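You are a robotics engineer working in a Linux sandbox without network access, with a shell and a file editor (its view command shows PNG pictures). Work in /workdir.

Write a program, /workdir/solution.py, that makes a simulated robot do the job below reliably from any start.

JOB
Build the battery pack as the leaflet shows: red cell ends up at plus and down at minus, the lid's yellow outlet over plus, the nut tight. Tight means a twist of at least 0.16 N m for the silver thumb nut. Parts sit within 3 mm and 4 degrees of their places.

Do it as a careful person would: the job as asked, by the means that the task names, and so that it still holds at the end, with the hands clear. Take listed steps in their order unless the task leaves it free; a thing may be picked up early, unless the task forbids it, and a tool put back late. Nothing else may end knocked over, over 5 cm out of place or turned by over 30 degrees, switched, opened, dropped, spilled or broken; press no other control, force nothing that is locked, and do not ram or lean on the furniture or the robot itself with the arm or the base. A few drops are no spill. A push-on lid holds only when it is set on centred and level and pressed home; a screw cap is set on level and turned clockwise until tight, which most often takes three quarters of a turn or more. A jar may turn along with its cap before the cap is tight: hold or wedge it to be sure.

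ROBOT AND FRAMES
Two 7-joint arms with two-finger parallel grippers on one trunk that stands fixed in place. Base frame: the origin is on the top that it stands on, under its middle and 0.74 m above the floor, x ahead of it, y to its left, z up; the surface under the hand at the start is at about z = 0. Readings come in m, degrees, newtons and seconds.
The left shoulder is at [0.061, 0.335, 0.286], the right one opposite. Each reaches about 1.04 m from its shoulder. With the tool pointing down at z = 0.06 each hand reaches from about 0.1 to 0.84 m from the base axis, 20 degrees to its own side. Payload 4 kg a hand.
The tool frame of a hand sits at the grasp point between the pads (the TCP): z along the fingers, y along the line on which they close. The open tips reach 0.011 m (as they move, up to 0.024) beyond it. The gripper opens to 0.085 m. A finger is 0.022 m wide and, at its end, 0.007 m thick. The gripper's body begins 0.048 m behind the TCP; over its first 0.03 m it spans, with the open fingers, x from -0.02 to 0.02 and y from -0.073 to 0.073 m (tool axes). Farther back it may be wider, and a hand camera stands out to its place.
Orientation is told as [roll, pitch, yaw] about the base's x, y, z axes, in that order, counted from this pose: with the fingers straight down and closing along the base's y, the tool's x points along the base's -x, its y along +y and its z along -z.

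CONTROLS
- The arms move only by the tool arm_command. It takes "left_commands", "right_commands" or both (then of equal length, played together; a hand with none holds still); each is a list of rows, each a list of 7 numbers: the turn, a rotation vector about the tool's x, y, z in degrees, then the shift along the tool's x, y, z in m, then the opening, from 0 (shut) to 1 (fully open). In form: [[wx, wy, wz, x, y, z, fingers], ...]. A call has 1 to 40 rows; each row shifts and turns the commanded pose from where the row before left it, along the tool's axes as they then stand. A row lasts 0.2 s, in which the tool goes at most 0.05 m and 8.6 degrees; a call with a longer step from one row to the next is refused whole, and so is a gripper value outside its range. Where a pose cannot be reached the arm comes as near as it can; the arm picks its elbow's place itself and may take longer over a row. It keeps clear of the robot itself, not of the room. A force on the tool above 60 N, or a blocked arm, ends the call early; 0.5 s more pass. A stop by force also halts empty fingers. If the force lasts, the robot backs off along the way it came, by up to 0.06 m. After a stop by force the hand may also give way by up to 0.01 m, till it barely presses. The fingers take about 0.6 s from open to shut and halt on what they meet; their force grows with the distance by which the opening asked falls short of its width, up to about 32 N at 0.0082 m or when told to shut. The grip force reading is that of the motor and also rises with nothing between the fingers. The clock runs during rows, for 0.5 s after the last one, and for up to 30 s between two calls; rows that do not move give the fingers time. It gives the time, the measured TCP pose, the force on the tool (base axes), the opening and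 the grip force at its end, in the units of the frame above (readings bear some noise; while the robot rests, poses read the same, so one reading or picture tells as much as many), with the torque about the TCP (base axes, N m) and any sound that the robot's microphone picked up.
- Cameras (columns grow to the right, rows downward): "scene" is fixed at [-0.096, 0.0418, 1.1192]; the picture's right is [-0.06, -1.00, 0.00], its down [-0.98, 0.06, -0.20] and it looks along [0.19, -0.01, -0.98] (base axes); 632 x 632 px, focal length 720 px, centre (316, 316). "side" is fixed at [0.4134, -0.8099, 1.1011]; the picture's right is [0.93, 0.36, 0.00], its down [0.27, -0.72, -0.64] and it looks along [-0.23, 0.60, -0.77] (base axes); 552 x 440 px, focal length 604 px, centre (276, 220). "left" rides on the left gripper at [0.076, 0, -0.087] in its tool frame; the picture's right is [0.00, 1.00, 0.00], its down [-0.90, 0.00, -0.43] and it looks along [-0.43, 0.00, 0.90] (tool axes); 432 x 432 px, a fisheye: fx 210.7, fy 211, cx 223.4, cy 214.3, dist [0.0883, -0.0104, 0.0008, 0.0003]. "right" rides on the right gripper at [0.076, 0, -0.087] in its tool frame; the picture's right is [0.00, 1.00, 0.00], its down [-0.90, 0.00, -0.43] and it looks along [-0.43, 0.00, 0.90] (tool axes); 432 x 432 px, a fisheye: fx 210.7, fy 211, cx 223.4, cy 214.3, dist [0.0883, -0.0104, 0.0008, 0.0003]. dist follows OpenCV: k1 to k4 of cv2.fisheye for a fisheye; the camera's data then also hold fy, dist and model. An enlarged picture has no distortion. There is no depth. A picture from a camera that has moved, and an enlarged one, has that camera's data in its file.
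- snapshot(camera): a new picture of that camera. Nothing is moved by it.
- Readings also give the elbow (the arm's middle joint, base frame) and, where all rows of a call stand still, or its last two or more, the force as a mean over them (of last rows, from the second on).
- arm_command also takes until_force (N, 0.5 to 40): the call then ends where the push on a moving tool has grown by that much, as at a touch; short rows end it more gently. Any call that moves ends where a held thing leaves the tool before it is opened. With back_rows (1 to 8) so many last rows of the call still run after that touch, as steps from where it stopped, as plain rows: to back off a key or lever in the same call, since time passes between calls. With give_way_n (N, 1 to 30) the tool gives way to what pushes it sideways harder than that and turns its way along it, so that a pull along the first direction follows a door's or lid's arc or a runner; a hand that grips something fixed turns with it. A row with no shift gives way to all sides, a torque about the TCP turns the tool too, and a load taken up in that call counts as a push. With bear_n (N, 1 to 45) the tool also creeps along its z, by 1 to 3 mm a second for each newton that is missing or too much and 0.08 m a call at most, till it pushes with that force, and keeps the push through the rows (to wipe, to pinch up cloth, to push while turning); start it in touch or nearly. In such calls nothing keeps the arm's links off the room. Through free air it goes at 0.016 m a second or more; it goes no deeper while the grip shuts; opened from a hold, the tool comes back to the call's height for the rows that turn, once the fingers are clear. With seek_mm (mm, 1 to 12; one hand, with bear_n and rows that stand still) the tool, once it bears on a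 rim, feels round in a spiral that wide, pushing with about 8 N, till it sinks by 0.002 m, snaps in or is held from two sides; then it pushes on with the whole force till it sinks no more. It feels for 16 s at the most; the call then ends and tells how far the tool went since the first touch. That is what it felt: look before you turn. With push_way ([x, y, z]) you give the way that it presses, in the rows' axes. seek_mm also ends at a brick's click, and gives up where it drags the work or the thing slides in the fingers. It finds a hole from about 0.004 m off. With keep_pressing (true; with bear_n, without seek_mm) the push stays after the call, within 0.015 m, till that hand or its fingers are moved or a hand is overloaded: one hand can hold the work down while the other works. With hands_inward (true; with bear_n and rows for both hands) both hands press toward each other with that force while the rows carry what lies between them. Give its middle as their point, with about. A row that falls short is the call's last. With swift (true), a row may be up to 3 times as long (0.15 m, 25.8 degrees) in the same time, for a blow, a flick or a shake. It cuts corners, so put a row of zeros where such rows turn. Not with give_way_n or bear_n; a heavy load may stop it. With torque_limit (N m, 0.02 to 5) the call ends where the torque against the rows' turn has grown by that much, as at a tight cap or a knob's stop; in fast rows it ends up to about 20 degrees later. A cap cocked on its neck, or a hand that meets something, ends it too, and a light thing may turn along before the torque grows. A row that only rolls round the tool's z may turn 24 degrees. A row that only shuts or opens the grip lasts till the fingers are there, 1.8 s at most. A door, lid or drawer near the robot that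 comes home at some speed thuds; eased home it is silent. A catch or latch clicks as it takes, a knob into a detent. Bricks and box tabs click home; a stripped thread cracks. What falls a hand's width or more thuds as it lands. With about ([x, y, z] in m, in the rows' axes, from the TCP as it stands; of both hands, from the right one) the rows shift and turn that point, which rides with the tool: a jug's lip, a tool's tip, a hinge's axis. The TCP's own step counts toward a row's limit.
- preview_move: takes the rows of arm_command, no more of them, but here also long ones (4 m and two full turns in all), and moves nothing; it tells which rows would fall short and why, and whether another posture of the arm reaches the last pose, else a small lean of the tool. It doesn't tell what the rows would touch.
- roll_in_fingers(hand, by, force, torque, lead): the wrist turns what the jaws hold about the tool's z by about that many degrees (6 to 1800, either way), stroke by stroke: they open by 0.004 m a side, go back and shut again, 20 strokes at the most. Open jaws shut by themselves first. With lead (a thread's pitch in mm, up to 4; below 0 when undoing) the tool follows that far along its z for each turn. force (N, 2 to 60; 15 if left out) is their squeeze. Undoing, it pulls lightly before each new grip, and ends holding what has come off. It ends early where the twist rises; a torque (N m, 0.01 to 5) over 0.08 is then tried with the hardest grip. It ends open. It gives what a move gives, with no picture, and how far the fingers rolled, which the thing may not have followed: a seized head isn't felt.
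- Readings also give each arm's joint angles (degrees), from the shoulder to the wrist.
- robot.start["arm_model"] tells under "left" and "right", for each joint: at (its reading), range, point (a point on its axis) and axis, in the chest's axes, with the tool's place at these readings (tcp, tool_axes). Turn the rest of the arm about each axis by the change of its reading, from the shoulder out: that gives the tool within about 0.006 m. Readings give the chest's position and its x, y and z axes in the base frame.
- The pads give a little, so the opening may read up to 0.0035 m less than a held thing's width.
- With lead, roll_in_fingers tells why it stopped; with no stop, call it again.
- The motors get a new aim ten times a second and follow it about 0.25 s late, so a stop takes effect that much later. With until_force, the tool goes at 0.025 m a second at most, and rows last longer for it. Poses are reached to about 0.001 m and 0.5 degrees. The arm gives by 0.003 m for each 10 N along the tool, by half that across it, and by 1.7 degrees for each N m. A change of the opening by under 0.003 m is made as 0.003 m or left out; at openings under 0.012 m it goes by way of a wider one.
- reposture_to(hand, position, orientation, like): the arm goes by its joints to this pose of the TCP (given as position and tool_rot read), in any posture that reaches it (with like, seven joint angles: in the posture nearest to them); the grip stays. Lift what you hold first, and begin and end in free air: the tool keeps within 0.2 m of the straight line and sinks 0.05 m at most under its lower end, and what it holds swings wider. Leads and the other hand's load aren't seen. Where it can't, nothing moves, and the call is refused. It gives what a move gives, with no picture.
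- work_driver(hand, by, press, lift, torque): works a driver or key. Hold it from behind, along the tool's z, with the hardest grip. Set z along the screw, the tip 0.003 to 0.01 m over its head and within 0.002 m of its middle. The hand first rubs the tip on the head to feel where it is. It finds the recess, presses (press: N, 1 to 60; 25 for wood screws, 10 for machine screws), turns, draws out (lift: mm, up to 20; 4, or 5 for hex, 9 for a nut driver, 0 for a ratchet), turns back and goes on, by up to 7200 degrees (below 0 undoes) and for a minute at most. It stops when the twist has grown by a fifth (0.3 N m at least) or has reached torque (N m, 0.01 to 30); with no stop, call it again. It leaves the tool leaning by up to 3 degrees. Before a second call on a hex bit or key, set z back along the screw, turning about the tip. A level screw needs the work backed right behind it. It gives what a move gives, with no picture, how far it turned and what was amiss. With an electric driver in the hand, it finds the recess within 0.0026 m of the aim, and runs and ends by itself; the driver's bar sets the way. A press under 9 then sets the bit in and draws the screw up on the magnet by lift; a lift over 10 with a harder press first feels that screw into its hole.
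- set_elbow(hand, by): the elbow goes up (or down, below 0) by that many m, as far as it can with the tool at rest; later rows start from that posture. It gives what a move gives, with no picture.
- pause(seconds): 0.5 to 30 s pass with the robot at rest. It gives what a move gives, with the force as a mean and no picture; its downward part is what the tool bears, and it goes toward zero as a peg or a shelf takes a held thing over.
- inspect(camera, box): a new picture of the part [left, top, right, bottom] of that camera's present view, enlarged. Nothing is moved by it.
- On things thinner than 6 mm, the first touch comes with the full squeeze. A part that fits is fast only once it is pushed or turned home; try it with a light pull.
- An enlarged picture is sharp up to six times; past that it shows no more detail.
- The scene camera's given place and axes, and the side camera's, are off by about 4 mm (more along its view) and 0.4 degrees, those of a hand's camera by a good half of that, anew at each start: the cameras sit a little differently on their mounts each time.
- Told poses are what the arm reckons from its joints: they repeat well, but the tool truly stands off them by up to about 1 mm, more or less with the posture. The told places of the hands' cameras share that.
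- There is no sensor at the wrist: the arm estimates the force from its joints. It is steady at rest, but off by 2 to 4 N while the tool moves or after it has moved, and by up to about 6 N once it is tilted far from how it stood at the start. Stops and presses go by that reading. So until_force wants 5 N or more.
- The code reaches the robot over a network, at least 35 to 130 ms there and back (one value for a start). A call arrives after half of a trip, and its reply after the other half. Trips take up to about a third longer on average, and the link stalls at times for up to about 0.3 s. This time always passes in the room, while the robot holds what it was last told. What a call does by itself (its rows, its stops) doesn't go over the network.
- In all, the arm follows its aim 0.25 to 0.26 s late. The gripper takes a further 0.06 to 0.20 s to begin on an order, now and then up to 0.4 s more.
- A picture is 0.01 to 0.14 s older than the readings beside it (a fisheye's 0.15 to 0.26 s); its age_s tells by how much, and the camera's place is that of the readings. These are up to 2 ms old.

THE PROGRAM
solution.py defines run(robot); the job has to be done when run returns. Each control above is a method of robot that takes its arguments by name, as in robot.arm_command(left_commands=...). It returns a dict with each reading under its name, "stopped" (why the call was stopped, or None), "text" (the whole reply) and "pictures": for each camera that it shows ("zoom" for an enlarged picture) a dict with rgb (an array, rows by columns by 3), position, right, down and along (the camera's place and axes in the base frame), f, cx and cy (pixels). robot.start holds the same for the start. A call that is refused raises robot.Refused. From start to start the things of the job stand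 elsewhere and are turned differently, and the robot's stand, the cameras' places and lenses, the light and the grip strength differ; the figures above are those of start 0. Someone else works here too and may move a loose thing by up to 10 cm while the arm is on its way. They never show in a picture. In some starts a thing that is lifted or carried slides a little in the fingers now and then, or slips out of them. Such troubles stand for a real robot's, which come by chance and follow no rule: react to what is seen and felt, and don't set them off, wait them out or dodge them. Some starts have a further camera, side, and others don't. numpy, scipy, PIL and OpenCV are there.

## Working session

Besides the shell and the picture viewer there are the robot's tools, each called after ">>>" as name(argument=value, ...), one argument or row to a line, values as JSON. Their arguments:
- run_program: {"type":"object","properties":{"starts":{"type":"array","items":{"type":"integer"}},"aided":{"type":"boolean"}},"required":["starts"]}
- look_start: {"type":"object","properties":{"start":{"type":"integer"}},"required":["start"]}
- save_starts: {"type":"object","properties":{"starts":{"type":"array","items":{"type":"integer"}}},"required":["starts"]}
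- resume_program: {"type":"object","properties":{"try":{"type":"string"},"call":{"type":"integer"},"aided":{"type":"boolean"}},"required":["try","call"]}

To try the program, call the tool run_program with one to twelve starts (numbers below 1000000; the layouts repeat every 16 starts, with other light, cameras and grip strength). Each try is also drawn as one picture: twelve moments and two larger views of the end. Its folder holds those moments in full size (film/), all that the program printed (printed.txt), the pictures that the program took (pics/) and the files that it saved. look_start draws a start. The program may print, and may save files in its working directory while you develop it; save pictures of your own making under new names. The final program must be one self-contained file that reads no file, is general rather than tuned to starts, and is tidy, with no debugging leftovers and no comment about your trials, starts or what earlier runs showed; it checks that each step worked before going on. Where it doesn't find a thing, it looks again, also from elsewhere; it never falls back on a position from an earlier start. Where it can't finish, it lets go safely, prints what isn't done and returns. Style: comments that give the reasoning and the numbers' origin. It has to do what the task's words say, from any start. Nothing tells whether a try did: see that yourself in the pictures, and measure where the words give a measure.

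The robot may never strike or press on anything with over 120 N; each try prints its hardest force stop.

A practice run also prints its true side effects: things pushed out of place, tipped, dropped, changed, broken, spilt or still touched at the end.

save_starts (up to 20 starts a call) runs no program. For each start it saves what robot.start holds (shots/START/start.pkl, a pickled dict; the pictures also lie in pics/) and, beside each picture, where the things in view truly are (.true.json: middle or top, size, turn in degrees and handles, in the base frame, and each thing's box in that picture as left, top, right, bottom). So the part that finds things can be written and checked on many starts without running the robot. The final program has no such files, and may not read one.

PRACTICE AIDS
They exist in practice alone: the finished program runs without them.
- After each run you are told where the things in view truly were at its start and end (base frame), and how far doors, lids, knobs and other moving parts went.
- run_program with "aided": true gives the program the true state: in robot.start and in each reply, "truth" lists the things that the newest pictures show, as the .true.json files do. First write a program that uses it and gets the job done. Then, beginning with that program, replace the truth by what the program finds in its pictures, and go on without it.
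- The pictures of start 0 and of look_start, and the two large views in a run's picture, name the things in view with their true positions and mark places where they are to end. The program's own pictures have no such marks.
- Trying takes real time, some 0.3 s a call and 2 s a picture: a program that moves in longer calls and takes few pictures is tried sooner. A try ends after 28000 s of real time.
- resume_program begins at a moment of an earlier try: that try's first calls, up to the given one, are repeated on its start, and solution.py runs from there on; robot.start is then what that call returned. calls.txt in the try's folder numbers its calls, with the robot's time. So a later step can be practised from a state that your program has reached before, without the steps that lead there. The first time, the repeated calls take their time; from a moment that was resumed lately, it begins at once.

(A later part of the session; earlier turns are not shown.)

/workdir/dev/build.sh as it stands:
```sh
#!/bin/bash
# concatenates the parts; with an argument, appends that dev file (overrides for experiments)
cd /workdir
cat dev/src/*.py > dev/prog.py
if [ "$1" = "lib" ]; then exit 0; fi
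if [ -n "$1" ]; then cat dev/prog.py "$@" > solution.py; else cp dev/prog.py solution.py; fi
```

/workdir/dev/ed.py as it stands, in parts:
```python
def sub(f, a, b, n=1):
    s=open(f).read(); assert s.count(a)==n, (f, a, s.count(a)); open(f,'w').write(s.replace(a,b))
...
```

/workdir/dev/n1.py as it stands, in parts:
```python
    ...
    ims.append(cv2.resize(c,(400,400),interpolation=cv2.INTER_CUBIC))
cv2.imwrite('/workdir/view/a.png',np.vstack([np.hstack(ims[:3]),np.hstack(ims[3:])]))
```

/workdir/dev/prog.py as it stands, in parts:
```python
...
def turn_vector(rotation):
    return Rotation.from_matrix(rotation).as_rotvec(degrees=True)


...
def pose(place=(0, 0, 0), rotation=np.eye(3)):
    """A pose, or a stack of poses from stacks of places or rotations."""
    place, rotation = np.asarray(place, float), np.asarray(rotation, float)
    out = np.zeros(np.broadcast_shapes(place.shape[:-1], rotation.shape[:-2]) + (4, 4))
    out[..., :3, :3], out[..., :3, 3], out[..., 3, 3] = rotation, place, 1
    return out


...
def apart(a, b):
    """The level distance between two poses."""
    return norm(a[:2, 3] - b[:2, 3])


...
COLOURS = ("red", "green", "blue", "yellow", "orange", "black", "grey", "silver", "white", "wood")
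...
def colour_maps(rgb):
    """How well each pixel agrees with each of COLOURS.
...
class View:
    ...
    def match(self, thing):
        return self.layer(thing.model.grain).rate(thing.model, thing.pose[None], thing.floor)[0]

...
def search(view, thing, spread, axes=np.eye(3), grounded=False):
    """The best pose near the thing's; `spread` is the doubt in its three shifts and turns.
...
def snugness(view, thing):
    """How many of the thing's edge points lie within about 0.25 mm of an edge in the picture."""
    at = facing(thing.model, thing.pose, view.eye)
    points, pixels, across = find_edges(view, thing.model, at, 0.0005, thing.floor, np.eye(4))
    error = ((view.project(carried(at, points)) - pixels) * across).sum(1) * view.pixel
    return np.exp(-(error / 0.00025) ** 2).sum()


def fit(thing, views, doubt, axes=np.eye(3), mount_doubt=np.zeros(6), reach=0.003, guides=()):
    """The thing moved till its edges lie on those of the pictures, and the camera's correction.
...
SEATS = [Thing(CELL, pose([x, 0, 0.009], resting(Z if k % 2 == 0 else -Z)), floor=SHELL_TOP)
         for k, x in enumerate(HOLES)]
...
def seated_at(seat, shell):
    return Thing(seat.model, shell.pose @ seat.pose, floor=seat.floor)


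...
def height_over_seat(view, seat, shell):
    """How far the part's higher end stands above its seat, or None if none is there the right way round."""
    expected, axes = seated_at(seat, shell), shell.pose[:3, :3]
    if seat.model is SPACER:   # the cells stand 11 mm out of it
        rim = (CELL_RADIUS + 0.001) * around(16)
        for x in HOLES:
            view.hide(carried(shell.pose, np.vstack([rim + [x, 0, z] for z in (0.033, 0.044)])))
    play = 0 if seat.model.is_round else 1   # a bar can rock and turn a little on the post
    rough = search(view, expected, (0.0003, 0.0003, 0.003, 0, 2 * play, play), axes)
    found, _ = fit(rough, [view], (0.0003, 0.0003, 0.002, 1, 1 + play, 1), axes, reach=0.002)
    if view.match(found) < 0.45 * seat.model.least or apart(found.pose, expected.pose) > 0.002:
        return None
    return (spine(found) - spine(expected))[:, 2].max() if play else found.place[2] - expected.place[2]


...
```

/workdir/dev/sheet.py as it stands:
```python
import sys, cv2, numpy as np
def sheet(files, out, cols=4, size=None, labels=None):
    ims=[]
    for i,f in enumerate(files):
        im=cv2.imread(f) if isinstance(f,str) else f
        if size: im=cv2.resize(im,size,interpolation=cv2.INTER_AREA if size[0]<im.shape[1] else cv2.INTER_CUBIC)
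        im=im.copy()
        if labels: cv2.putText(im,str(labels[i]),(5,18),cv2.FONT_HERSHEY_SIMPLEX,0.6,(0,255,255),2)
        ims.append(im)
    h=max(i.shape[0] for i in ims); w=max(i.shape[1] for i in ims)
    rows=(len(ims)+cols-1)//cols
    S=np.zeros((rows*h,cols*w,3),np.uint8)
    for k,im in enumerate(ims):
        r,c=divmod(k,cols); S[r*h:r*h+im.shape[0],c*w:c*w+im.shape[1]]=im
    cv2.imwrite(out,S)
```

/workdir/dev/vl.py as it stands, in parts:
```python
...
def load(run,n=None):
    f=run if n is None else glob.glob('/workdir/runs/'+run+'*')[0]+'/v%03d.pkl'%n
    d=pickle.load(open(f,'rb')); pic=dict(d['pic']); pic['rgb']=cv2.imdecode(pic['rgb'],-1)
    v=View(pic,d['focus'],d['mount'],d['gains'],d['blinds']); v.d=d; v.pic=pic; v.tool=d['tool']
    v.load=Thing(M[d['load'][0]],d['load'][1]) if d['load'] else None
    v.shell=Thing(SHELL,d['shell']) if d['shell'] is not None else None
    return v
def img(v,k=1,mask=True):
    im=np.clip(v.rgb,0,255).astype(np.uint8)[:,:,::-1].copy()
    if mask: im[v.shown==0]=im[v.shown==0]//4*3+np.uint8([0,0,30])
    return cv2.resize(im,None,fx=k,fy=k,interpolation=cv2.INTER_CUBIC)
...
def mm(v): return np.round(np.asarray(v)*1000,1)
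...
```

```bash
cd /workdir; cat dev/debug.py dev/x_drop.py dev/res.py dev/notight.py dev/s1.py dev/vl.py dev/ed.py; ls runs | tail -30
```

```text
# ======================= dev overlay =======================
import time as _time, pickle as _pickle, os as _os
_S = dict(n=0, rig=None, truth=None, t0=_time.time())
np.set_printoptions(suppress=True, linewidth=200)
_NAMES={'cell':'green cell','spacer':'blue cell spacer','lid':'black contact lid','nut':'silver thumb nut','shell':'white pack shell','rack':'wooden cell rack','leaflet':'leaflet'}
_LOG = None
def _log(*a):
    global _LOG
    if _LOG is None: _LOG = open('log.txt','a')
    print('[%5.1f c%d r%3.0f]' % (_S['rig'].readings['time'], _S.get('calls',0), _time.time()-_S['t0']), *a, flush=True, file=_LOG)
def _mm(v): return np.round(np.asarray(v)*1000,1)
def _T(t): return 'None' if t is None else '%s m%.2f %s up%s b%.1f' % (t.model.name, t.match, _mm(t.place), np.round(t.up,2), bearing(t.pose[:3,0]))
def _true(t):
    c=[q for q in _S['truth'] or [] if q['name']==_NAMES[t.model.name]]
    if not c: return ''
    q=min(c,key=lambda q:norm(q['centre']-t.place)); return '| true %s tilt %s yaw %s'%(q['centre'],q['tilt'],q['yaw'])
def _draw(view, things, tag):
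    im=np.clip(view.rgb,0,255).astype(np.uint8)[:,:,::-1].copy(); im[view.shown==0]=im[view.shown==0]//2+np.uint8([0,0,50])
    for t in things:
        if t is None: continue
        at=facing(t.model,t.pose,view.eye); e=t.model.edges; P=carried(at,e[:,:3]); tw=view.eye-P
        vis=(np.maximum(*[(e[:,i:i+3]@at[:3,:3].T*tw).sum(1) for i in(6,9)])>0)&(P[:,2]>t.floor)
        for u,v in np.clip(view.project(P[vis]),-99,9999): cv2.circle(im,(int(round(u)),int(round(v))),1,(0,255,255),-1)
        u,v=view.project(t.place)[0]; cv2.putText(im,'%s %.2f'%(t.model.name[:2],t.match),(int(np.clip(u,0,im.shape[1]-70))+8,int(np.clip(v,15,im.shape[0]))),cv2.FONT_HERSHEY_SIMPLEX,.5,(255,0,255),2)
    cv2.putText(im,'%d %s'%(view.n,tag),(5,im.shape[0]-8),cv2.FONT_HERSHEY_SIMPLEX,.6,(255,255,0),2)
    cv2.imwrite('v%03d_%s.jpg'%(view.n,tag),im)
def _wrap(owner, name, after=None, before=None):
    f = globals()[name] if owner is None else getattr(owner, name)
    def g(*a, **k):
        if before: before(*a, **k)
        r = f(*a, **k)
        if after: after(r, *a, **k)
        return r
    if owner is None: globals()[name] = g
    else: setattr(owner, name, g)
class _Spy:
    def __init__(s, robot): s.__dict__['r'] = robot
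    def __getattr__(s, name):
        f = getattr(s.r, name)
        if name in ('start', 'Refused'): return f
        def g(**k):
            _S['calls'] = _S.get('calls', 0) + 1
            try: r = f(**k)
            except s.r.Refused as e: _log('  REFUSED', name, e, k if name == 'reposture_to' else ''); raise
            if name == 'inspect': _S['truth'] = r.get('truth'); _S['pic'] = r['pictures']['zoom']
            if name == 'preview_move' and 'every row is in reach' not in r['text']: _log('  preview:', r['text'][:170].replace('\n',' '))
            if r.get('stopped') or 'seek_mm' in k:
                h = 'left' if 'left_commands' in k else 'right'
                _log('  stop:', str(r.get('stopped')).replace('stopped in ','').replace('on the tool changed by as much as was asked; the commanded pose now lies on the row','')[:50], r[h+'_position'], 'F', r[h+'_wrist_force'], 'T', r[h+'_wrist_torque'], 'w', r[h+'_grip_width'])
            if name == 'reposture_to':
                h = k['hand']; dq = np.array(r[h+'_joint angles'])-k['like']
                if abs(dq).max() > 25: _log('  posture', h, np.round(r[h+'_joint angles']), 'want', np.round(k['like']))
            for l in r.get('text','').split('\n'):
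                if name != 'preview_move' and name != 'inspect' and l and not l.startswith(('left_','right_','chest','time','stopped','stops so far','right joints','left joints','fingers rolled','strokes')): _log('  text:', l[:200])
            return r
        return g
def _keep(view, cam, box, focus):
    _S['n'] += 1; view.n = _S['n']; _S['view'] = view
    pic = dict(_S['pic']); ok, png = cv2.imencode('.png', np.asarray(pic['rgb'])); pic['rgb'] = png
    _pickle.dump(dict(pic=pic, focus=focus, mount=cam.mount, gains=cam.gains, blinds=cam.blinds(), truth=_S['truth'], camera=cam.name,
                      tool=cam.arm.tool if cam.arm else None, load=(cam.arm.load.model.name, cam.arm.load.pose) if cam.arm and cam.arm.load else None,
                      shell=cam.arm.shell.pose if cam.arm and cam.arm.shell else None), open('v%03d.pkl' % view.n, 'wb'))
_wrap(Camera, 'enlarged', _keep)
_wrap(Rig, '__init__', lambda r, s, robot: _S.update(rig=s))
def _noted(r, s, view, close=False):
    _draw(view, r + [s.rack], 'close' if close else 'survey')
    _log(' note v%d' % view.n, ' '.join('%s%.2f(%d,%d,%d)' % (t.model.name[0], t.match, *(t.place*1000)) for t in r), 'complete' if s.is_complete() else '')
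_wrap(Bench, 'note', _noted)
_wrap(Bench, 'note_leaflets', lambda r, s, view: (_draw(view, s.leaflets+[s.shell], 'leaf'), _log(' leaflets', [_T(t) for t in s.leaflets])))
_wrap(None, 'refined', lambda r, view, part: _log(' refined v%d' % view.n, _T(r), _true(r)))
def _held(r, view, load, tool):
    if r is None: _log(' held v%d None' % view.n); _draw(view, [Thing(load.model, tool@load.pose)], 'heldnone'); return
    t = Thing(r.model, tool@r.pose); t.match = r.match = view.match(t); _draw(view, [t], 'held')
    _log(' held v%d %s m%.2f d%s turn%s' % (view.n, r.model.name, r.match, _mm(r.place-load.place), np.round(turn_vector(swing(load.pose[:3,2], r.pose[:3,2])),1)), _mm(t.place), _true(t))
_wrap(None, 'as_held', _held)
def _seat(r, view, seat, shell):
    t = seated_at(seat, shell); t.pose = shifted(t.pose, (r or 0)*Z); t.match = view.match(t); _draw(view, [t], 'seat')
    _log(' seat v%d %s h=%s m%.2f' % (view.n, seat.model.name, None if r is None else round(r*1000,1), t.match), _true(t))
_wrap(None, 'height_over_seat', _seat)
_wrap(None, 'plus_lead', lambda r, view, shell: (_draw(view, [Thing(SHELL, shell, view.match(Thing(SHELL, shell)))], 'calib'), _S.setdefault('lead', []).append(round(float(r),2))))
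_wrap(Job, 'calibrate', lambda r, s, arm: _log('calibrated', arm.side, _T(arm.shell), 'mount', _mm(arm.camera.mount[:3,3]), np.round(turn_vector(arm.camera.mount[:3,:3]),2), 'gains', np.round(arm.camera.gains,2), 'lead', _S.pop('lead'), _true(arm.shell)))
def lean_of(tool): return np.array([angle(tool[:3,2], -Z)])
def _P(p):
    rel = p.release(p.load)
    return '%s %s left=%d pick yaw %.0f lean %.0f tw %.0f z %.1f -> %s yaw %.0f lean %.0f tw %.0f' % (p.arm.side, p.part.model.name, p.moves_left, yaw_of(p.tool), norm(lean_of(p.tool)), p.arm.twist(p.tool), p.tool[2,3]*1000, _mm(p.place), yaw_of(rel), norm(lean_of(rel)), p.arm.twist(rel))
_wrap(Job, 'choose', lambda r, s, model: _log('PLAN', _P(r)))
_wrap(Job, 'adapted', lambda r, s, plan, may_seat: (r.place is not plan.place and (norm(r.place-plan.place)>1e-6 or r.across != plan.across)) and _log('ADAPTED', _P(r)))
_wrap(Job, 'pick', lambda r, s, plan: _log(' picked w', plan.arm.reading('grip_width'), 'N', plan.arm.reading('grasp_force'), 'q', plan.arm.reading('joint angles')))
_wrap(Job, 'set_in', lambda r, s, plan: _log(' set_in', r, 'off', _mm(plan.arm.tool[:3,3]-plan.release(plan.arm.load)[:3,3])))
def _turned(r, s, h, deg, torque):
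    q = s.rig.readings; yaw = None
    if _S['truth'] is not None:
        yaw = [(t['yaw'], t['centre'][2], t['tilt']) for t in s.rig.robot.r.inspect(camera=s.arm.side, box=[150,200,300,350])['truth'] if 'thumb' in t['name']]; _S['calls'] += 1
    _log(' turn_nut h%.1f by %.0f torque %.2f ->' % (h*1000, deg, torque), r, q.get('fingers rolled'), q.get('strokes'), yaw, q[s.arm.side+'_position'], q[s.arm.side+'_joint angles'])
_wrap(Job, 'turn_nut', _turned)
_wrap(Arm, 'travel', lambda r, s, goal, room: r or _log('  no way', s.side, _mm(s.aim[:3,3]), '->', _mm(goal[:3,3]), np.round(s.posture(goal))))
_wrap(Setback, '__init__', lambda r, s, why: _log('SETBACK', why))
_MODELS = {m.name: m for m in (CELL, SPACER, LID, NUT, SHELL, RACK, LEAFLET)}
def _pk(t): return None if t is None else (t.model.name, t.pose, t.match, t.floor)
def _un(t): return None if t is None else Thing(_MODELS[t[0]], *t[1:])
def _dump(job):
    b, st = job.bench, job.rig.robot.start
    start = _S.get('start') or {k: v for k, v in st.items() if k != 'truth'}
    if not _os.path.exists('start0.pkl'): _pickle.dump(start, open('start0.pkl', 'wb'))
    _pickle.dump(dict(shell=_pk(b.shell), rack=_pk(b.rack), leaflets=[_pk(t) for t in b.leaflets], loose=[_pk(t) for t in b.loose],
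        filled=[SEATS.index(s) for s in b.filled], mirages=[_pk(t) for t in b.mirages], arm=job.arm and job.arm.side,
        arms=[(a.aim, a.opening, a.ordered, _pk(a.load), _pk(a.shell), a.camera.mount, a.camera.gains) for a in job.rig.arms],
        gains=[c.gains for c in job.rig.cameras], readings={k: v for k, v in job.rig.readings.items() if k not in ('pictures', 'truth')}),
        open('state_%d.pkl' % _S.get('calls', 0), 'wb'))
    _log('STEP', 'filled', sorted(SEATS.index(s) for s in b.filled), 'loose', ' '.join('%s%.2f(%d,%d,%d)' % (t.model.name[0], t.match, *(t.place*1000)) for t in b.loose))
_wrap(Job, 'step', before=_dump)
def _restore(job, s):
    b = job.bench
    b.shell, b.rack = _un(s['shell']), _un(s['rack']); b.leaflets, b.loose, b.mirages = ([_un(t) for t in s[k]] for k in ('leaflets', 'loose', 'mirages'))
    b.filled = [SEATS[i] for i in s['filled']]; job.arm = {a.side: a for a in job.rig.arms}.get(s['arm'])
    for a, v in zip(job.rig.arms, s['arms']):
        a.aim, a.opening, a.ordered = v[:3]; a.load, a.shell = _un(v[3]), _un(v[4]); a.camera.mount, a.camera.gains = v[5:]
    for c, g in zip(job.rig.cameras, s['gains']): c.gains = g
    job.rig.readings = s['readings']
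RESUME = None   # (run folder, call)
_plain_run = run
def run(robot):
    spy = _Spy(robot)
    if RESUME:
        folder = '/workdir/runs/' + RESUME[0]
        spy.__dict__['start'] = _S['start'] = _pickle.load(open(folder + '/start0.pkl', 'rb')); _S['calls'] = RESUME[1]
        state = _pickle.load(open(folder + '/state_%d.pkl' % RESUME[1], 'rb'))
        _wrap(Job, '__init__', lambda r, s, robot: _restore(s, state))
    _plain_run(spy)
    _log('END')
_dropped = []
_rnd = None
def _drop(r, s, plan):
    global _rnd
    m = plan.part.model; arm = plan.arm
    if _rnd is None: _rnd = np.random.default_rng(int(abs(plan.part.place[0])*1e4))
    if m in _dropped or plan.moves_left: return
    if m is CELL and _rnd.random() < .5 and len(s.bench.filled) < 3: return
    _dropped.append(m); room = s.bench.room()
    for _ in range(30):
        f = _rnd.random()*.8; p = arm.aim[:3,3] + f*(s.bench.shell.place-arm.aim[:3,3])*[1,1,0] + _rnd.normal(0,.02,3)*[1,1,0]
        t = arm.hover(tool_pose(p, yaw_of(arm.aim)+_rnd.normal(0,30), turn(Z,_rnd.random()*360)@X*_rnd.random()*55), room, arm.outline())
        if t[2,3] < .2 and arm.travel(t, room): break
    arm.set_fingers(FULL_OPENING); arm.ordered = FULL_OPENING
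    raise Setback('DROPPED ' + m.name)
_wrap(Job, 'pick', _drop)
def _no_tighten(s): s.is_tight = True
Job.tighten = _no_tighten
MOST_STEPS = 28
RESUME=('024_start26',195)
MOST_STEPS=6
def _no_tighten(s): s.is_tight = True
Job.tighten = _no_tighten
MOST_STEPS = 22
def _no_tighten(s): s.is_tight = True
Job.tighten = _no_tighten
from vl import *
import subprocess, prog
L=subprocess.run("grep -H -E 'seat v[0-9]* (spacer|lid)' /workdir/runs/02*/log.txt",shell=True,capture_output=True,text=True).stdout.strip().split('\n')
F=prog.fit; last=[]
def fit2(*a,**k):
    r=F(*a,**k); last[:]=[a[0],r[0]]; return r
prog.fit=fit2
for l in L:
    run=l.split('/')[3]; n=int(re.search(r'seat v(\d+)',l).group(1)); seat=SEATS[4 if ' spacer ' in l else 5]
    v=load('/workdir/runs/%s/v%03d.pkl'%(run,n))
    h=height_over_seat(v,seat,v.shell); f=last[1]; e=seated_at(seat,v.shell)
    print(run,n,seat.model.name,'h',None if h is None else round(h*1000,1),'m %.2f %.2f'%(last[0].match,v.match(f)),mm(f.place-e.place),np.round(turn_vector(e.pose[:3,:3].T@f.pose[:3,:3]),1),l.split('|')[-1])
import sys,glob,pickle,time,re; sys.path.insert(0,'/workdir/dev')
from prog import *
from sheet import sheet
np.set_printoptions(suppress=True, linewidth=200)
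M={m.name:m for m in (CELL,SPACER,LID,NUT,SHELL,RACK)}
NAMES={'cell':'green cell','spacer':'blue cell spacer','lid':'black contact lid','nut':'silver thumb nut','shell':'white pack shell','rack':'wooden cell rack','leaflet':'leaflet'}
def load(run,n=None):
    f=run if n is None else glob.glob('/workdir/runs/'+run+'*')[0]+'/v%03d.pkl'%n
    d=pickle.load(open(f,'rb')); pic=dict(d['pic']); pic['rgb']=cv2.imdecode(pic['rgb'],-1)
    v=View(pic,d['focus'],d['mount'],d['gains'],d['blinds']); v.d=d; v.pic=pic; v.tool=d['tool']
    v.load=Thing(M[d['load'][0]],d['load'][1]) if d['load'] else None
    v.shell=Thing(SHELL,d['shell']) if d['shell'] is not None else None
    return v
def img(v,k=1,mask=True):
    im=np.clip(v.rgb,0,255).astype(np.uint8)[:,:,::-1].copy()
    if mask: im[v.shown==0]=im[v.shown==0]//4*3+np.uint8([0,0,30])
    return cv2.resize(im,None,fx=k,fy=k,interpolation=cv2.INTER_CUBIC)
def draw(im,view,t,col=(0,255,255),k=1,label=True):
    at=facing(t.model,t.pose,view.eye); e=t.model.edges
    P=carried(at,e[:,:3]); tw=view.eye-P
    vis=(np.maximum(*[(e[:,i:i+3]@at[:3,:3].T*tw).sum(1) for i in(6,9)])>0)&(P[:,2]>t.floor)
    for u,v in np.clip(view.project(P[vis]),-99,9999): cv2.circle(im,(int(round((u+.5)*k-.5)),int(round((v+.5)*k-.5))),1,col,-1)
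    u,v=view.project(t.place)[0]*k
    if label: cv2.putText(im,'%s %.2f'%(t.model.name[:2],view.match(t)),(int(np.clip(u,0,im.shape[1]-70))+8,int(np.clip(v,15,im.shape[0]))),cv2.FONT_HERSHEY_SIMPLEX,.5,(255,0,255),2)
    return im
def mm(v): return np.round(np.asarray(v)*1000,1)
def true(v,t):
    c=[q for q in v.d['truth'] or [] if q['name']==NAMES[t.model.name]]
    return min(c,key=lambda q:norm(q['centre']-t.place)) if c else None
def sub(f, a, b, n=1):
    s=open(f).read(); assert s.count(a)==n, (f, a, s.count(a)); open(f,'w').write(s.replace(a,b))
R='/workdir/dev/src/'
H,M,V,A,B,P,J=[R+n for n in '00_head.py 10_models.py 20_vision.py 30_arm.py 40_bench.py 50_plan.py 60_job.py'.split()]
D='/workdir/dev/debug.py'
017_start14
017_start3
017_start4
017_start8
017_start9
018_start11
019_start11
020_start1
020_start11
020_start3
020_start8
021_start3
022_start3
023_start3
024_start16
024_start23
024_start26
024_start28
024_start31
025_start26
026_start16
026_start22
026_start25
026_start30
026_start35
026_start42
027_start100
027_start102
028_start102
028_start35
```

```bash
cd /workdir; cat > /tmp/e1.py <<'EOF'
import sys; sys.path.insert(0,'/workdir/dev')
from ed import *
sub(J,'''    rough = search(view, expected, (0.0003, 0.0003, 0.003, 0, 2 * play, play), axes)
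    found, _ = fit(rough, [view], (0.0003, 0.0003, 0.002, 1, 1 + play, 1), axes, reach=0.002)
    if view.match(found) < 0.45 * seat.model.least or apart(found.pose, expected.pose) > 0.002:
''','''    guesses = expected, search(view, expected, (0.0003, 0.0003, 0.003, 0, 2 * play, play), axes)
    fits = [fit(guess, [view], (0.0003, 0.0003, 0.002, 1, 1 + play, 1), axes, reach=0.002)[0] for guess in guesses]
    found = max(fits, key=lambda thing: snugness(view, thing))
    if view.match(found) < 0.45 * seat.model.least or apart(found.pose, expected.pose) > 0.002:
''')
EOF
python3 /tmp/e1.py; dev/build.sh; cat > dev/s1.py <<'EOF'
from vl import *
import subprocess, prog
kind=sys.argv[1] if len(sys.argv)>1 else 'spacer|lid'
L=subprocess.run("grep -H -E 'seat v[0-9]* (%s)' /workdir/runs/0[23]*/log.txt"%kind,shell=True,capture_output=True,text=True).stdout.strip().split('\n')
F=prog.fit; last=[]
def fit2(*a,**k):
    r=F(*a,**k); last.append(r[0]); return r
prog.fit=fit2
for l in L:
    run=l.split('/')[3]; n=int(re.search(r'seat v(\d+)',l).group(1)); seat=SEATS[4 if ' spacer ' in l else 5 if ' lid ' in l else 6]
    v=load('/workdir/runs/%s/v%03d.pkl'%(run,n)); last.clear()
    h=height_over_seat(v,seat,v.shell); e=seated_at(seat,v.shell)
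    print(run[:11],n,seat.model.name[:3],'h',None if h is None else round(h*1000,1),' '.join('[m%.2f s%.0f z%.1f p%.1f]'%(v.match(f),snugness(v,f),mm(f.place-e.place)[2],turn_vector(e.pose[:3,:3].T@f.pose[:3,:3])[1]) for f in last),l.split('|')[-1][5:50])
EOF
cd dev; python3 s1.py
```

```text
020_start1 34 spa h 0.2 [m0.53 s77 z-0.1 p0.1] [m0.52 s77 z0.0 p0.3]  [0.299, 0.02, 0.062] tilt 0 yaw -90.0
020_start1 37 lid h None [m0.01 s31 z1.1 p-1.3] [m0.01 s28 z3.1 p-1.2]  [0.392, -0.136, 0.011] tilt 0 yaw -40.0
020_start1 42 lid h 0.1 [m0.65 s91 z0.0 p0.1] [m0.66 s89 z-0.2 p-0.1]  [0.299, 0.02, 0.083] tilt 0 yaw -90.0
020_start11 40 spa h 1.5 [m0.59 s78 z0.4 p0.3] [m0.59 s80 z0.9 p0.8]  [0.299, -0.08, 0.062] tilt 0 yaw -90.0
020_start11 44 lid h -0.1 [m0.74 s87 z-0.1 p0.2] [m0.75 s88 z-0.2 p0.1]  [0.299, -0.08, 0.083] tilt 0 yaw -90.0
020_start3 30 spa h 0.2 [m0.58 s68 z0.1 p0.1] [m0.59 s64 z0.2 p-0.1]  [0.199, -0.58, 0.062] tilt 0 yaw -90.0
020_start3 35 lid h None [m0.03 s25 z0.9 p1.0] [m0.03 s23 z2.0 p1.6]  [0.302, -0.602, 0.011] tilt 0 yaw 78.0
020_start3 41 lid h -0.1 [m0.68 s81 z-0.2 p0.1] [m0.70 s80 z-0.2 p-0.0]  [0.199, -0.58, 0.083] tilt 0 yaw -90.0
020_start8 30 spa h 0.4 [m0.58 s75 z-0.2 p0.7] [m0.59 s72 z-0.4 p0.3]  [0.299, -0.53, 0.062] tilt 0 yaw -90.0
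020_start8 34 lid h -0.4 [m0.66 s87 z-0.4 p0.0] [m0.66 s86 z-0.6 p-0.1]  [0.299, -0.53, 0.083] tilt 0 yaw -90.0
024_start16 33 spa h None [m0.00 s31 z-0.7 p-0.6] [m0.00 s31 z-0.7 p-0.6]  [0.139, -0.21, 0.006] tilt 0 yaw -99.0
024_start16 38 spa h 0.9 [m0.47 s67 z0.2 p0.9] [m0.47 s66 z0.2 p0.7]  [0.199, 0.02, 0.062] tilt 0 yaw -90.0
024_start16 42 lid h 0.1 [m0.65 s85 z-0.0 p0.2] [m0.65 s85 z-0.2 p0.0]  [0.199, 0.02, 0.083] tilt 0 yaw -90.0
024_start23 34 spa h 0.1 [m0.57 s74 z-0.2 p0.4] [m0.58 s71 z-0.4 p-0.2]  [0.298, 0.02, 0.062] tilt 0 yaw -90.0
024_start23 38 lid h -0.2 [m0.72 s82 z-0.2 p-0.0] [m0.73 s81 z-0.3 p-0.2]  [0.299, 0.02, 0.083] tilt 0 yaw -90.0
024_start26 34 spa h -0.1 [m0.51 s73 z-0.1 p-0.3] [m0.51 s74 z-0.2 p-0.2]  [0.249, -0.031, 0.062] tilt 0 yaw -90.0
024_start26 37 lid h None [m0.01 s44 z0.4 p-0.5] [m0.01 s39 z-1.5 p3.2]  [0.352, -0.004, 0.008] tilt 175 yaw -60.0
024_start26 41 lid h None [m0.01 s30 z-2.0 p-0.4] [m0.02 s35 z-7.6 p-4.0]  [0.351, -0.003, 0.008] tilt 175 yaw -58.0
024_start26 45 lid h None [m0.01 s26 z-1.0 p0.8] [m0.02 s28 z-11.7 p-7.3]  [0.353, -0.002, 0.008] tilt 175 yaw -58.0
024_start26 48 lid h None [m0.00 s38 z-1.5 p-0.7] [m0.01 s24 z4.0 p1.7]  [0.353, -0.002, 0.008] tilt 175 yaw -58.0
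024_start26 52 lid h None [m0.01 s35 z-1.5 p-0.5] [m0.01 s22 z3.6 p-1.8]  [0.423, -0.036, 0.008] tilt 175 yaw -89.0
024_start26 56 lid h None [m0.00 s24 z-0.9 p-2.4] [m0.01 s25 z-10.9 p2.3]  [0.423, -0.036, 0.008] tilt 175 yaw -89.0
024_start26 60 lid h None [m0.00 s23 z-1.8 p-1.0] [m0.01 s30 z-11.8 p2.1]  [0.423, -0.036, 0.008] tilt 175 yaw -89.0
024_start26 64 lid h None [m0.00 s22 z-1.3 p-1.2] [m0.02 s27 z-12.1 p3.7]  [0.423, -0.036, 0.008] tilt 175 yaw -89.0
024_start26 68 lid h None [m0.00 s24 z-1.7 p-0.7] [m0.01 s28 z6.3 p4.5]  [0.423, -0.036, 0.008] tilt 175 yaw -89.0
024_start26 72 lid h None [m0.01 s22 z-1.0 p-0.7] [m0.01 s29 z-12.4 p4.0]  [0.423, -0.036, 0.008] tilt 175 yaw -89.0
024_start26 76 lid h None [m0.00 s24 z-1.7 p-0.8] [m0.00 s27 z-12.3 p4.1]  [0.423, -0.036, 0.008] tilt 175 yaw -89.0
024_start26 80 lid h None [m0.00 s22 z-1.2 p-0.9] [m0.01 s31 z-12.0 p2.6]  [0.423, -0.036, 0.008] tilt 175 yaw -89.0
024_start28 43 spa h None [m0.00 s44 z5.0 p-1.0] [m0.00 s22 z2.5 p2.8]  [0.238, -0.142, 0.006] tilt 0 yaw -101.0
024_start28 48 spa h -0.1 [m0.25 s82 z-0.5 p-0.1] [m0.25 s83 z-0.2 p-0.2]  [0.299, 0.02, 0.062] tilt 0 yaw -90.0
024_start28 52 lid h -0.2 [m0.65 s89 z-0.3 p-0.1] [m0.64 s89 z-0.3 p-0.1]  [0.299, 0.02, 0.083] tilt 0 yaw -90.0
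024_start31 38 spa h 0.7 [m0.51 s73 z0.2 p0.7] [m0.52 s72 z0.1 p0.5]  [0.298, 0.02, 0.062] tilt 0 yaw -90.0
024_start31 42 lid h 0.7 [m0.59 s94 z0.5 p-0.2] [m0.58 s79 z2.1 p-1.5]  [0.298, 0.021, 0.083] tilt 0 yaw -90.0
025_start26 3 lid h None [m0.01 s36 z-1.0 p-2.4] [m0.01 s26 z0.6 p-5.4]  [0.352, -0.004, 0.008] tilt 175 yaw -60.0
025_start26 11 lid h 0.0 [m0.76 s90 z-0.1 p0.1] [m0.77 s87 z-0.4 p0.3]  [0.249, -0.03, 0.083] tilt 0 yaw -90.0
026_start16 42 spa h None [m0.00 s24 z0.0 p-0.7] [m0.00 s24 z0.0 p-0.7]  [0.07, -0.128, 0.006] tilt 180 yaw -51.0
026_start16 47 spa h 0.4 [m0.53 s75 z-0.4 p0.1] [m0.53 s80 z0.1 p0.4]  [0.199, 0.02, 0.062] tilt 180 yaw -90.0
026_start16 50 lid h None [m0.05 s34 z0.0 p-1.4] [m0.06 s37 z2.7 p-3.4]  [0.289, -0.117, 0.011] tilt 0 yaw -158.0
026_start16 55 lid h -0.1 [m0.73 s89 z-0.3 p-0.2] [m0.73 s82 z0.1 p-0.1]  [0.198, 0.02, 0.083] tilt 0 yaw -90.0
026_start22 48 spa h None [m0.00 s27 z-0.7 p0.2] [m0.00 s23 z5.5 p-5.9]  [0.303, -0.626, 0.006] tilt 0 yaw -129.0
026_start22 53 spa h 1.0 [m0.56 s69 z0.3 p0.9] [m0.56 s68 z0.5 p0.8]  [0.249, -0.529, 0.062] tilt 0 yaw -90.0
026_start22 56 lid h None [m0.02 s29 z-0.3 p-1.5] [m0.03 s22 z2.6 p-2.0]  [0.338, -0.7, 0.011] tilt 0 yaw -77.0
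026_start22 61 lid h -0.2 [m0.73 s87 z-0.3 p-0.1] [m0.74 s87 z-0.4 p-0.2]  [0.249, -0.53, 0.083] tilt 0 yaw -90.0
026_start30 34 spa h None [m0.00 s30 z-0.3 p-2.0] [m0.00 s30 z-0.3 p-2.0]  [0.133, -0.668, 0.006] tilt 0 yaw -49.0
026_start30 39 spa h 0.6 [m0.52 s69 z0.2 p0.4] [m0.52 s61 z0.9 p1.1]  [0.2, -0.58, 0.062] tilt 0 yaw -90.0
026_start30 42 lid h None [m0.03 s46 z-0.6 p0.4] [m0.06 s35 z-12.4 p0.7]  [0.282, -0.684, 0.011] tilt 0 yaw -70.0
026_start30 46 lid h None [m0.04 s43 z-0.3 p-0.0] [m0.08 s49 z-16.2 p-2.6]  [0.353, -0.65, 0.011] tilt 0 yaw -56.0
026_start30 51 lid h 0.1 [m0.69 s73 z0.1 p0.2] [m0.71 s73 z0.0 p0.1]  [0.199, -0.58, 0.083] tilt 0 yaw -90.0
026_start35 80 spa h None [m0.00 s22 z-1.1 p1.0] [m0.00 s22 z-1.1 p1.0]  [0.085, -0.642, 0.006] tilt 0 yaw -113.0
026_start35 85 spa h 0.7 [m0.57 s77 z-0.1 p0.1] [m0.56 s79 z0.3 p0.5]  [0.199, -0.58, 0.062] tilt 0 yaw -90.0
026_start35 88 lid h None [m0.01 s36 z-0.2 p-0.1] [m0.02 s36 z-10.1 p1.5]  [0.279, -0.587, 0.011] tilt 0 yaw 43.0
026_start35 94 lid h None [m0.06 s17 z-0.7 p-2.2] [m0.07 s19 z-1.8 p-6.7]  [0.279, -0.587, 0.011] tilt 0 yaw 43.0
026_start35 101 lid h -0.3 [m0.70 s81 z-0.4 p-0.1] [m0.70 s81 z-0.4 p-0.2]  [0.199, -0.58, 0.083] tilt 0 yaw -90.0
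026_start42 41 spa h None [m0.01 s21 z-0.4 p-0.6] [m0.03 s36 z-1.8 p2.0]  [0.263, -0.137, 0.008] tilt 9 yaw -143.0
026_start42 47 spa h None [m0.16 s71 z-0.1 p-3.5] [m0.16 s72 z-0.0 p-3.8]  [0.249, -0.03, 0.062] tilt 4 yaw -90.0
026_start42 48 spa h None [m0.16 s71 z-0.0 p-3.5] [m0.16 s71 z0.0 p-3.6]  [0.249, -0.03, 0.062] tilt 4 yaw -90.0
026_start42 54 spa h None [m0.15 s88 z0.4 p-3.9] [m0.15 s88 z0.4 p-4.2]  [0.249, -0.03, 0.062] tilt 4 yaw -90.0
026_start42 95 spa h None [m0.11 s79 z-0.2 p-2.8] [m0.09 s63 z-0.4 p2.7]  [0.249, -0.03, 0.062] tilt 4 yaw -90.0
026_start42 136 spa h 3.4 [m0.19 s58 z0.6 p-3.6] [m0.19 s51 z-1.7 p-0.2]  [0.249, -0.03, 0.062] tilt 4 yaw -90.0
026_start42 140 lid h None [m0.01 s21 z-0.5 p0.2] [m0.03 s41 z-14.6 p0.3]  [0.336, -0.019, 0.011] tilt 0 yaw 73.0
026_start42 145 lid h 0.0 [m0.57 s80 z0.1 p0.4] [m0.60 s82 z-0.1 p0.2]  [0.249, -0.03, 0.083] tilt 0 yaw -90.0
028_start10 34 spa h 0.7 [m0.50 s75 z-0.6 p-0.2] [m0.48 s75 z0.1 p0.8]  [0.249, -0.53, 0.062] tilt 0 yaw -90.0
028_start10 38 lid h -0.2 [m0.62 s88 z-0.2 p0.1] [m0.61 s75 z0.0 p-0.5]  [0.249, -0.53, 0.083] tilt 0 yaw -90.0
028_start35 39 spa h -0.2 [m0.57 s78 z-0.3 p0.1] [m0.56 s76 z-0.5 p-0.2]  [0.199, -0.58, 0.062] tilt 0 yaw -90.0
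028_start35 42 lid h None [m0.10 s20 z-0.6 p-2.1] [m0.11 s25 z-0.1 p-3.1]  [0.312, -0.603, 0.014] tilt 90 yaw 41.0
028_start35 48 lid h None [m0.06 s21 z-1.0 p-2.5] [m0.07 s34 z-6.7 p-10.5]  [0.312, -0.603, 0.014] tilt 90 yaw 41.0
028_start35 54 lid h None [m0.00 s24 z-1.7 p-0.5] [m0.01 s30 z1.1 p-4.7]  [0.312, -0.603, 0.014] tilt 90 yaw 41.0
028_start35 66 lid h -0.3 [m0.71 s81 z-0.3 p0.0] [m0.72 s80 z-0.5 p-0.2]  [0.199, -0.58, 0.083] tilt 0 yaw -90.0
```

```bash
cd /workdir; cat > /tmp/v1.py <<'EOF'
import sys; sys.path.insert(0,'/workdir/dev')
from vl import *
ims=[]
for run,n in (('024_start28',48),('026_start42',47),('026_start42',54),('026_start42',95),('026_start42',136),('028_start35',39)):
    v=load(run,n); im=img(v,mask=False); im=cv2.resize(im,(440,440)); 
    c=colour_maps(v.rgb)[COLOURS.index('blue')]; c=cv2.resize(np.uint8(c*255),(440,440))
    ims.append(np.vstack([im,cv2.cvtColor(c,cv2.COLOR_GRAY2BGR)]))
cv2.imwrite('/workdir/view/a.png',np.hstack(ims[:4]))
EOF
python3 /tmp/v1.py
```

```text
(no output)
```

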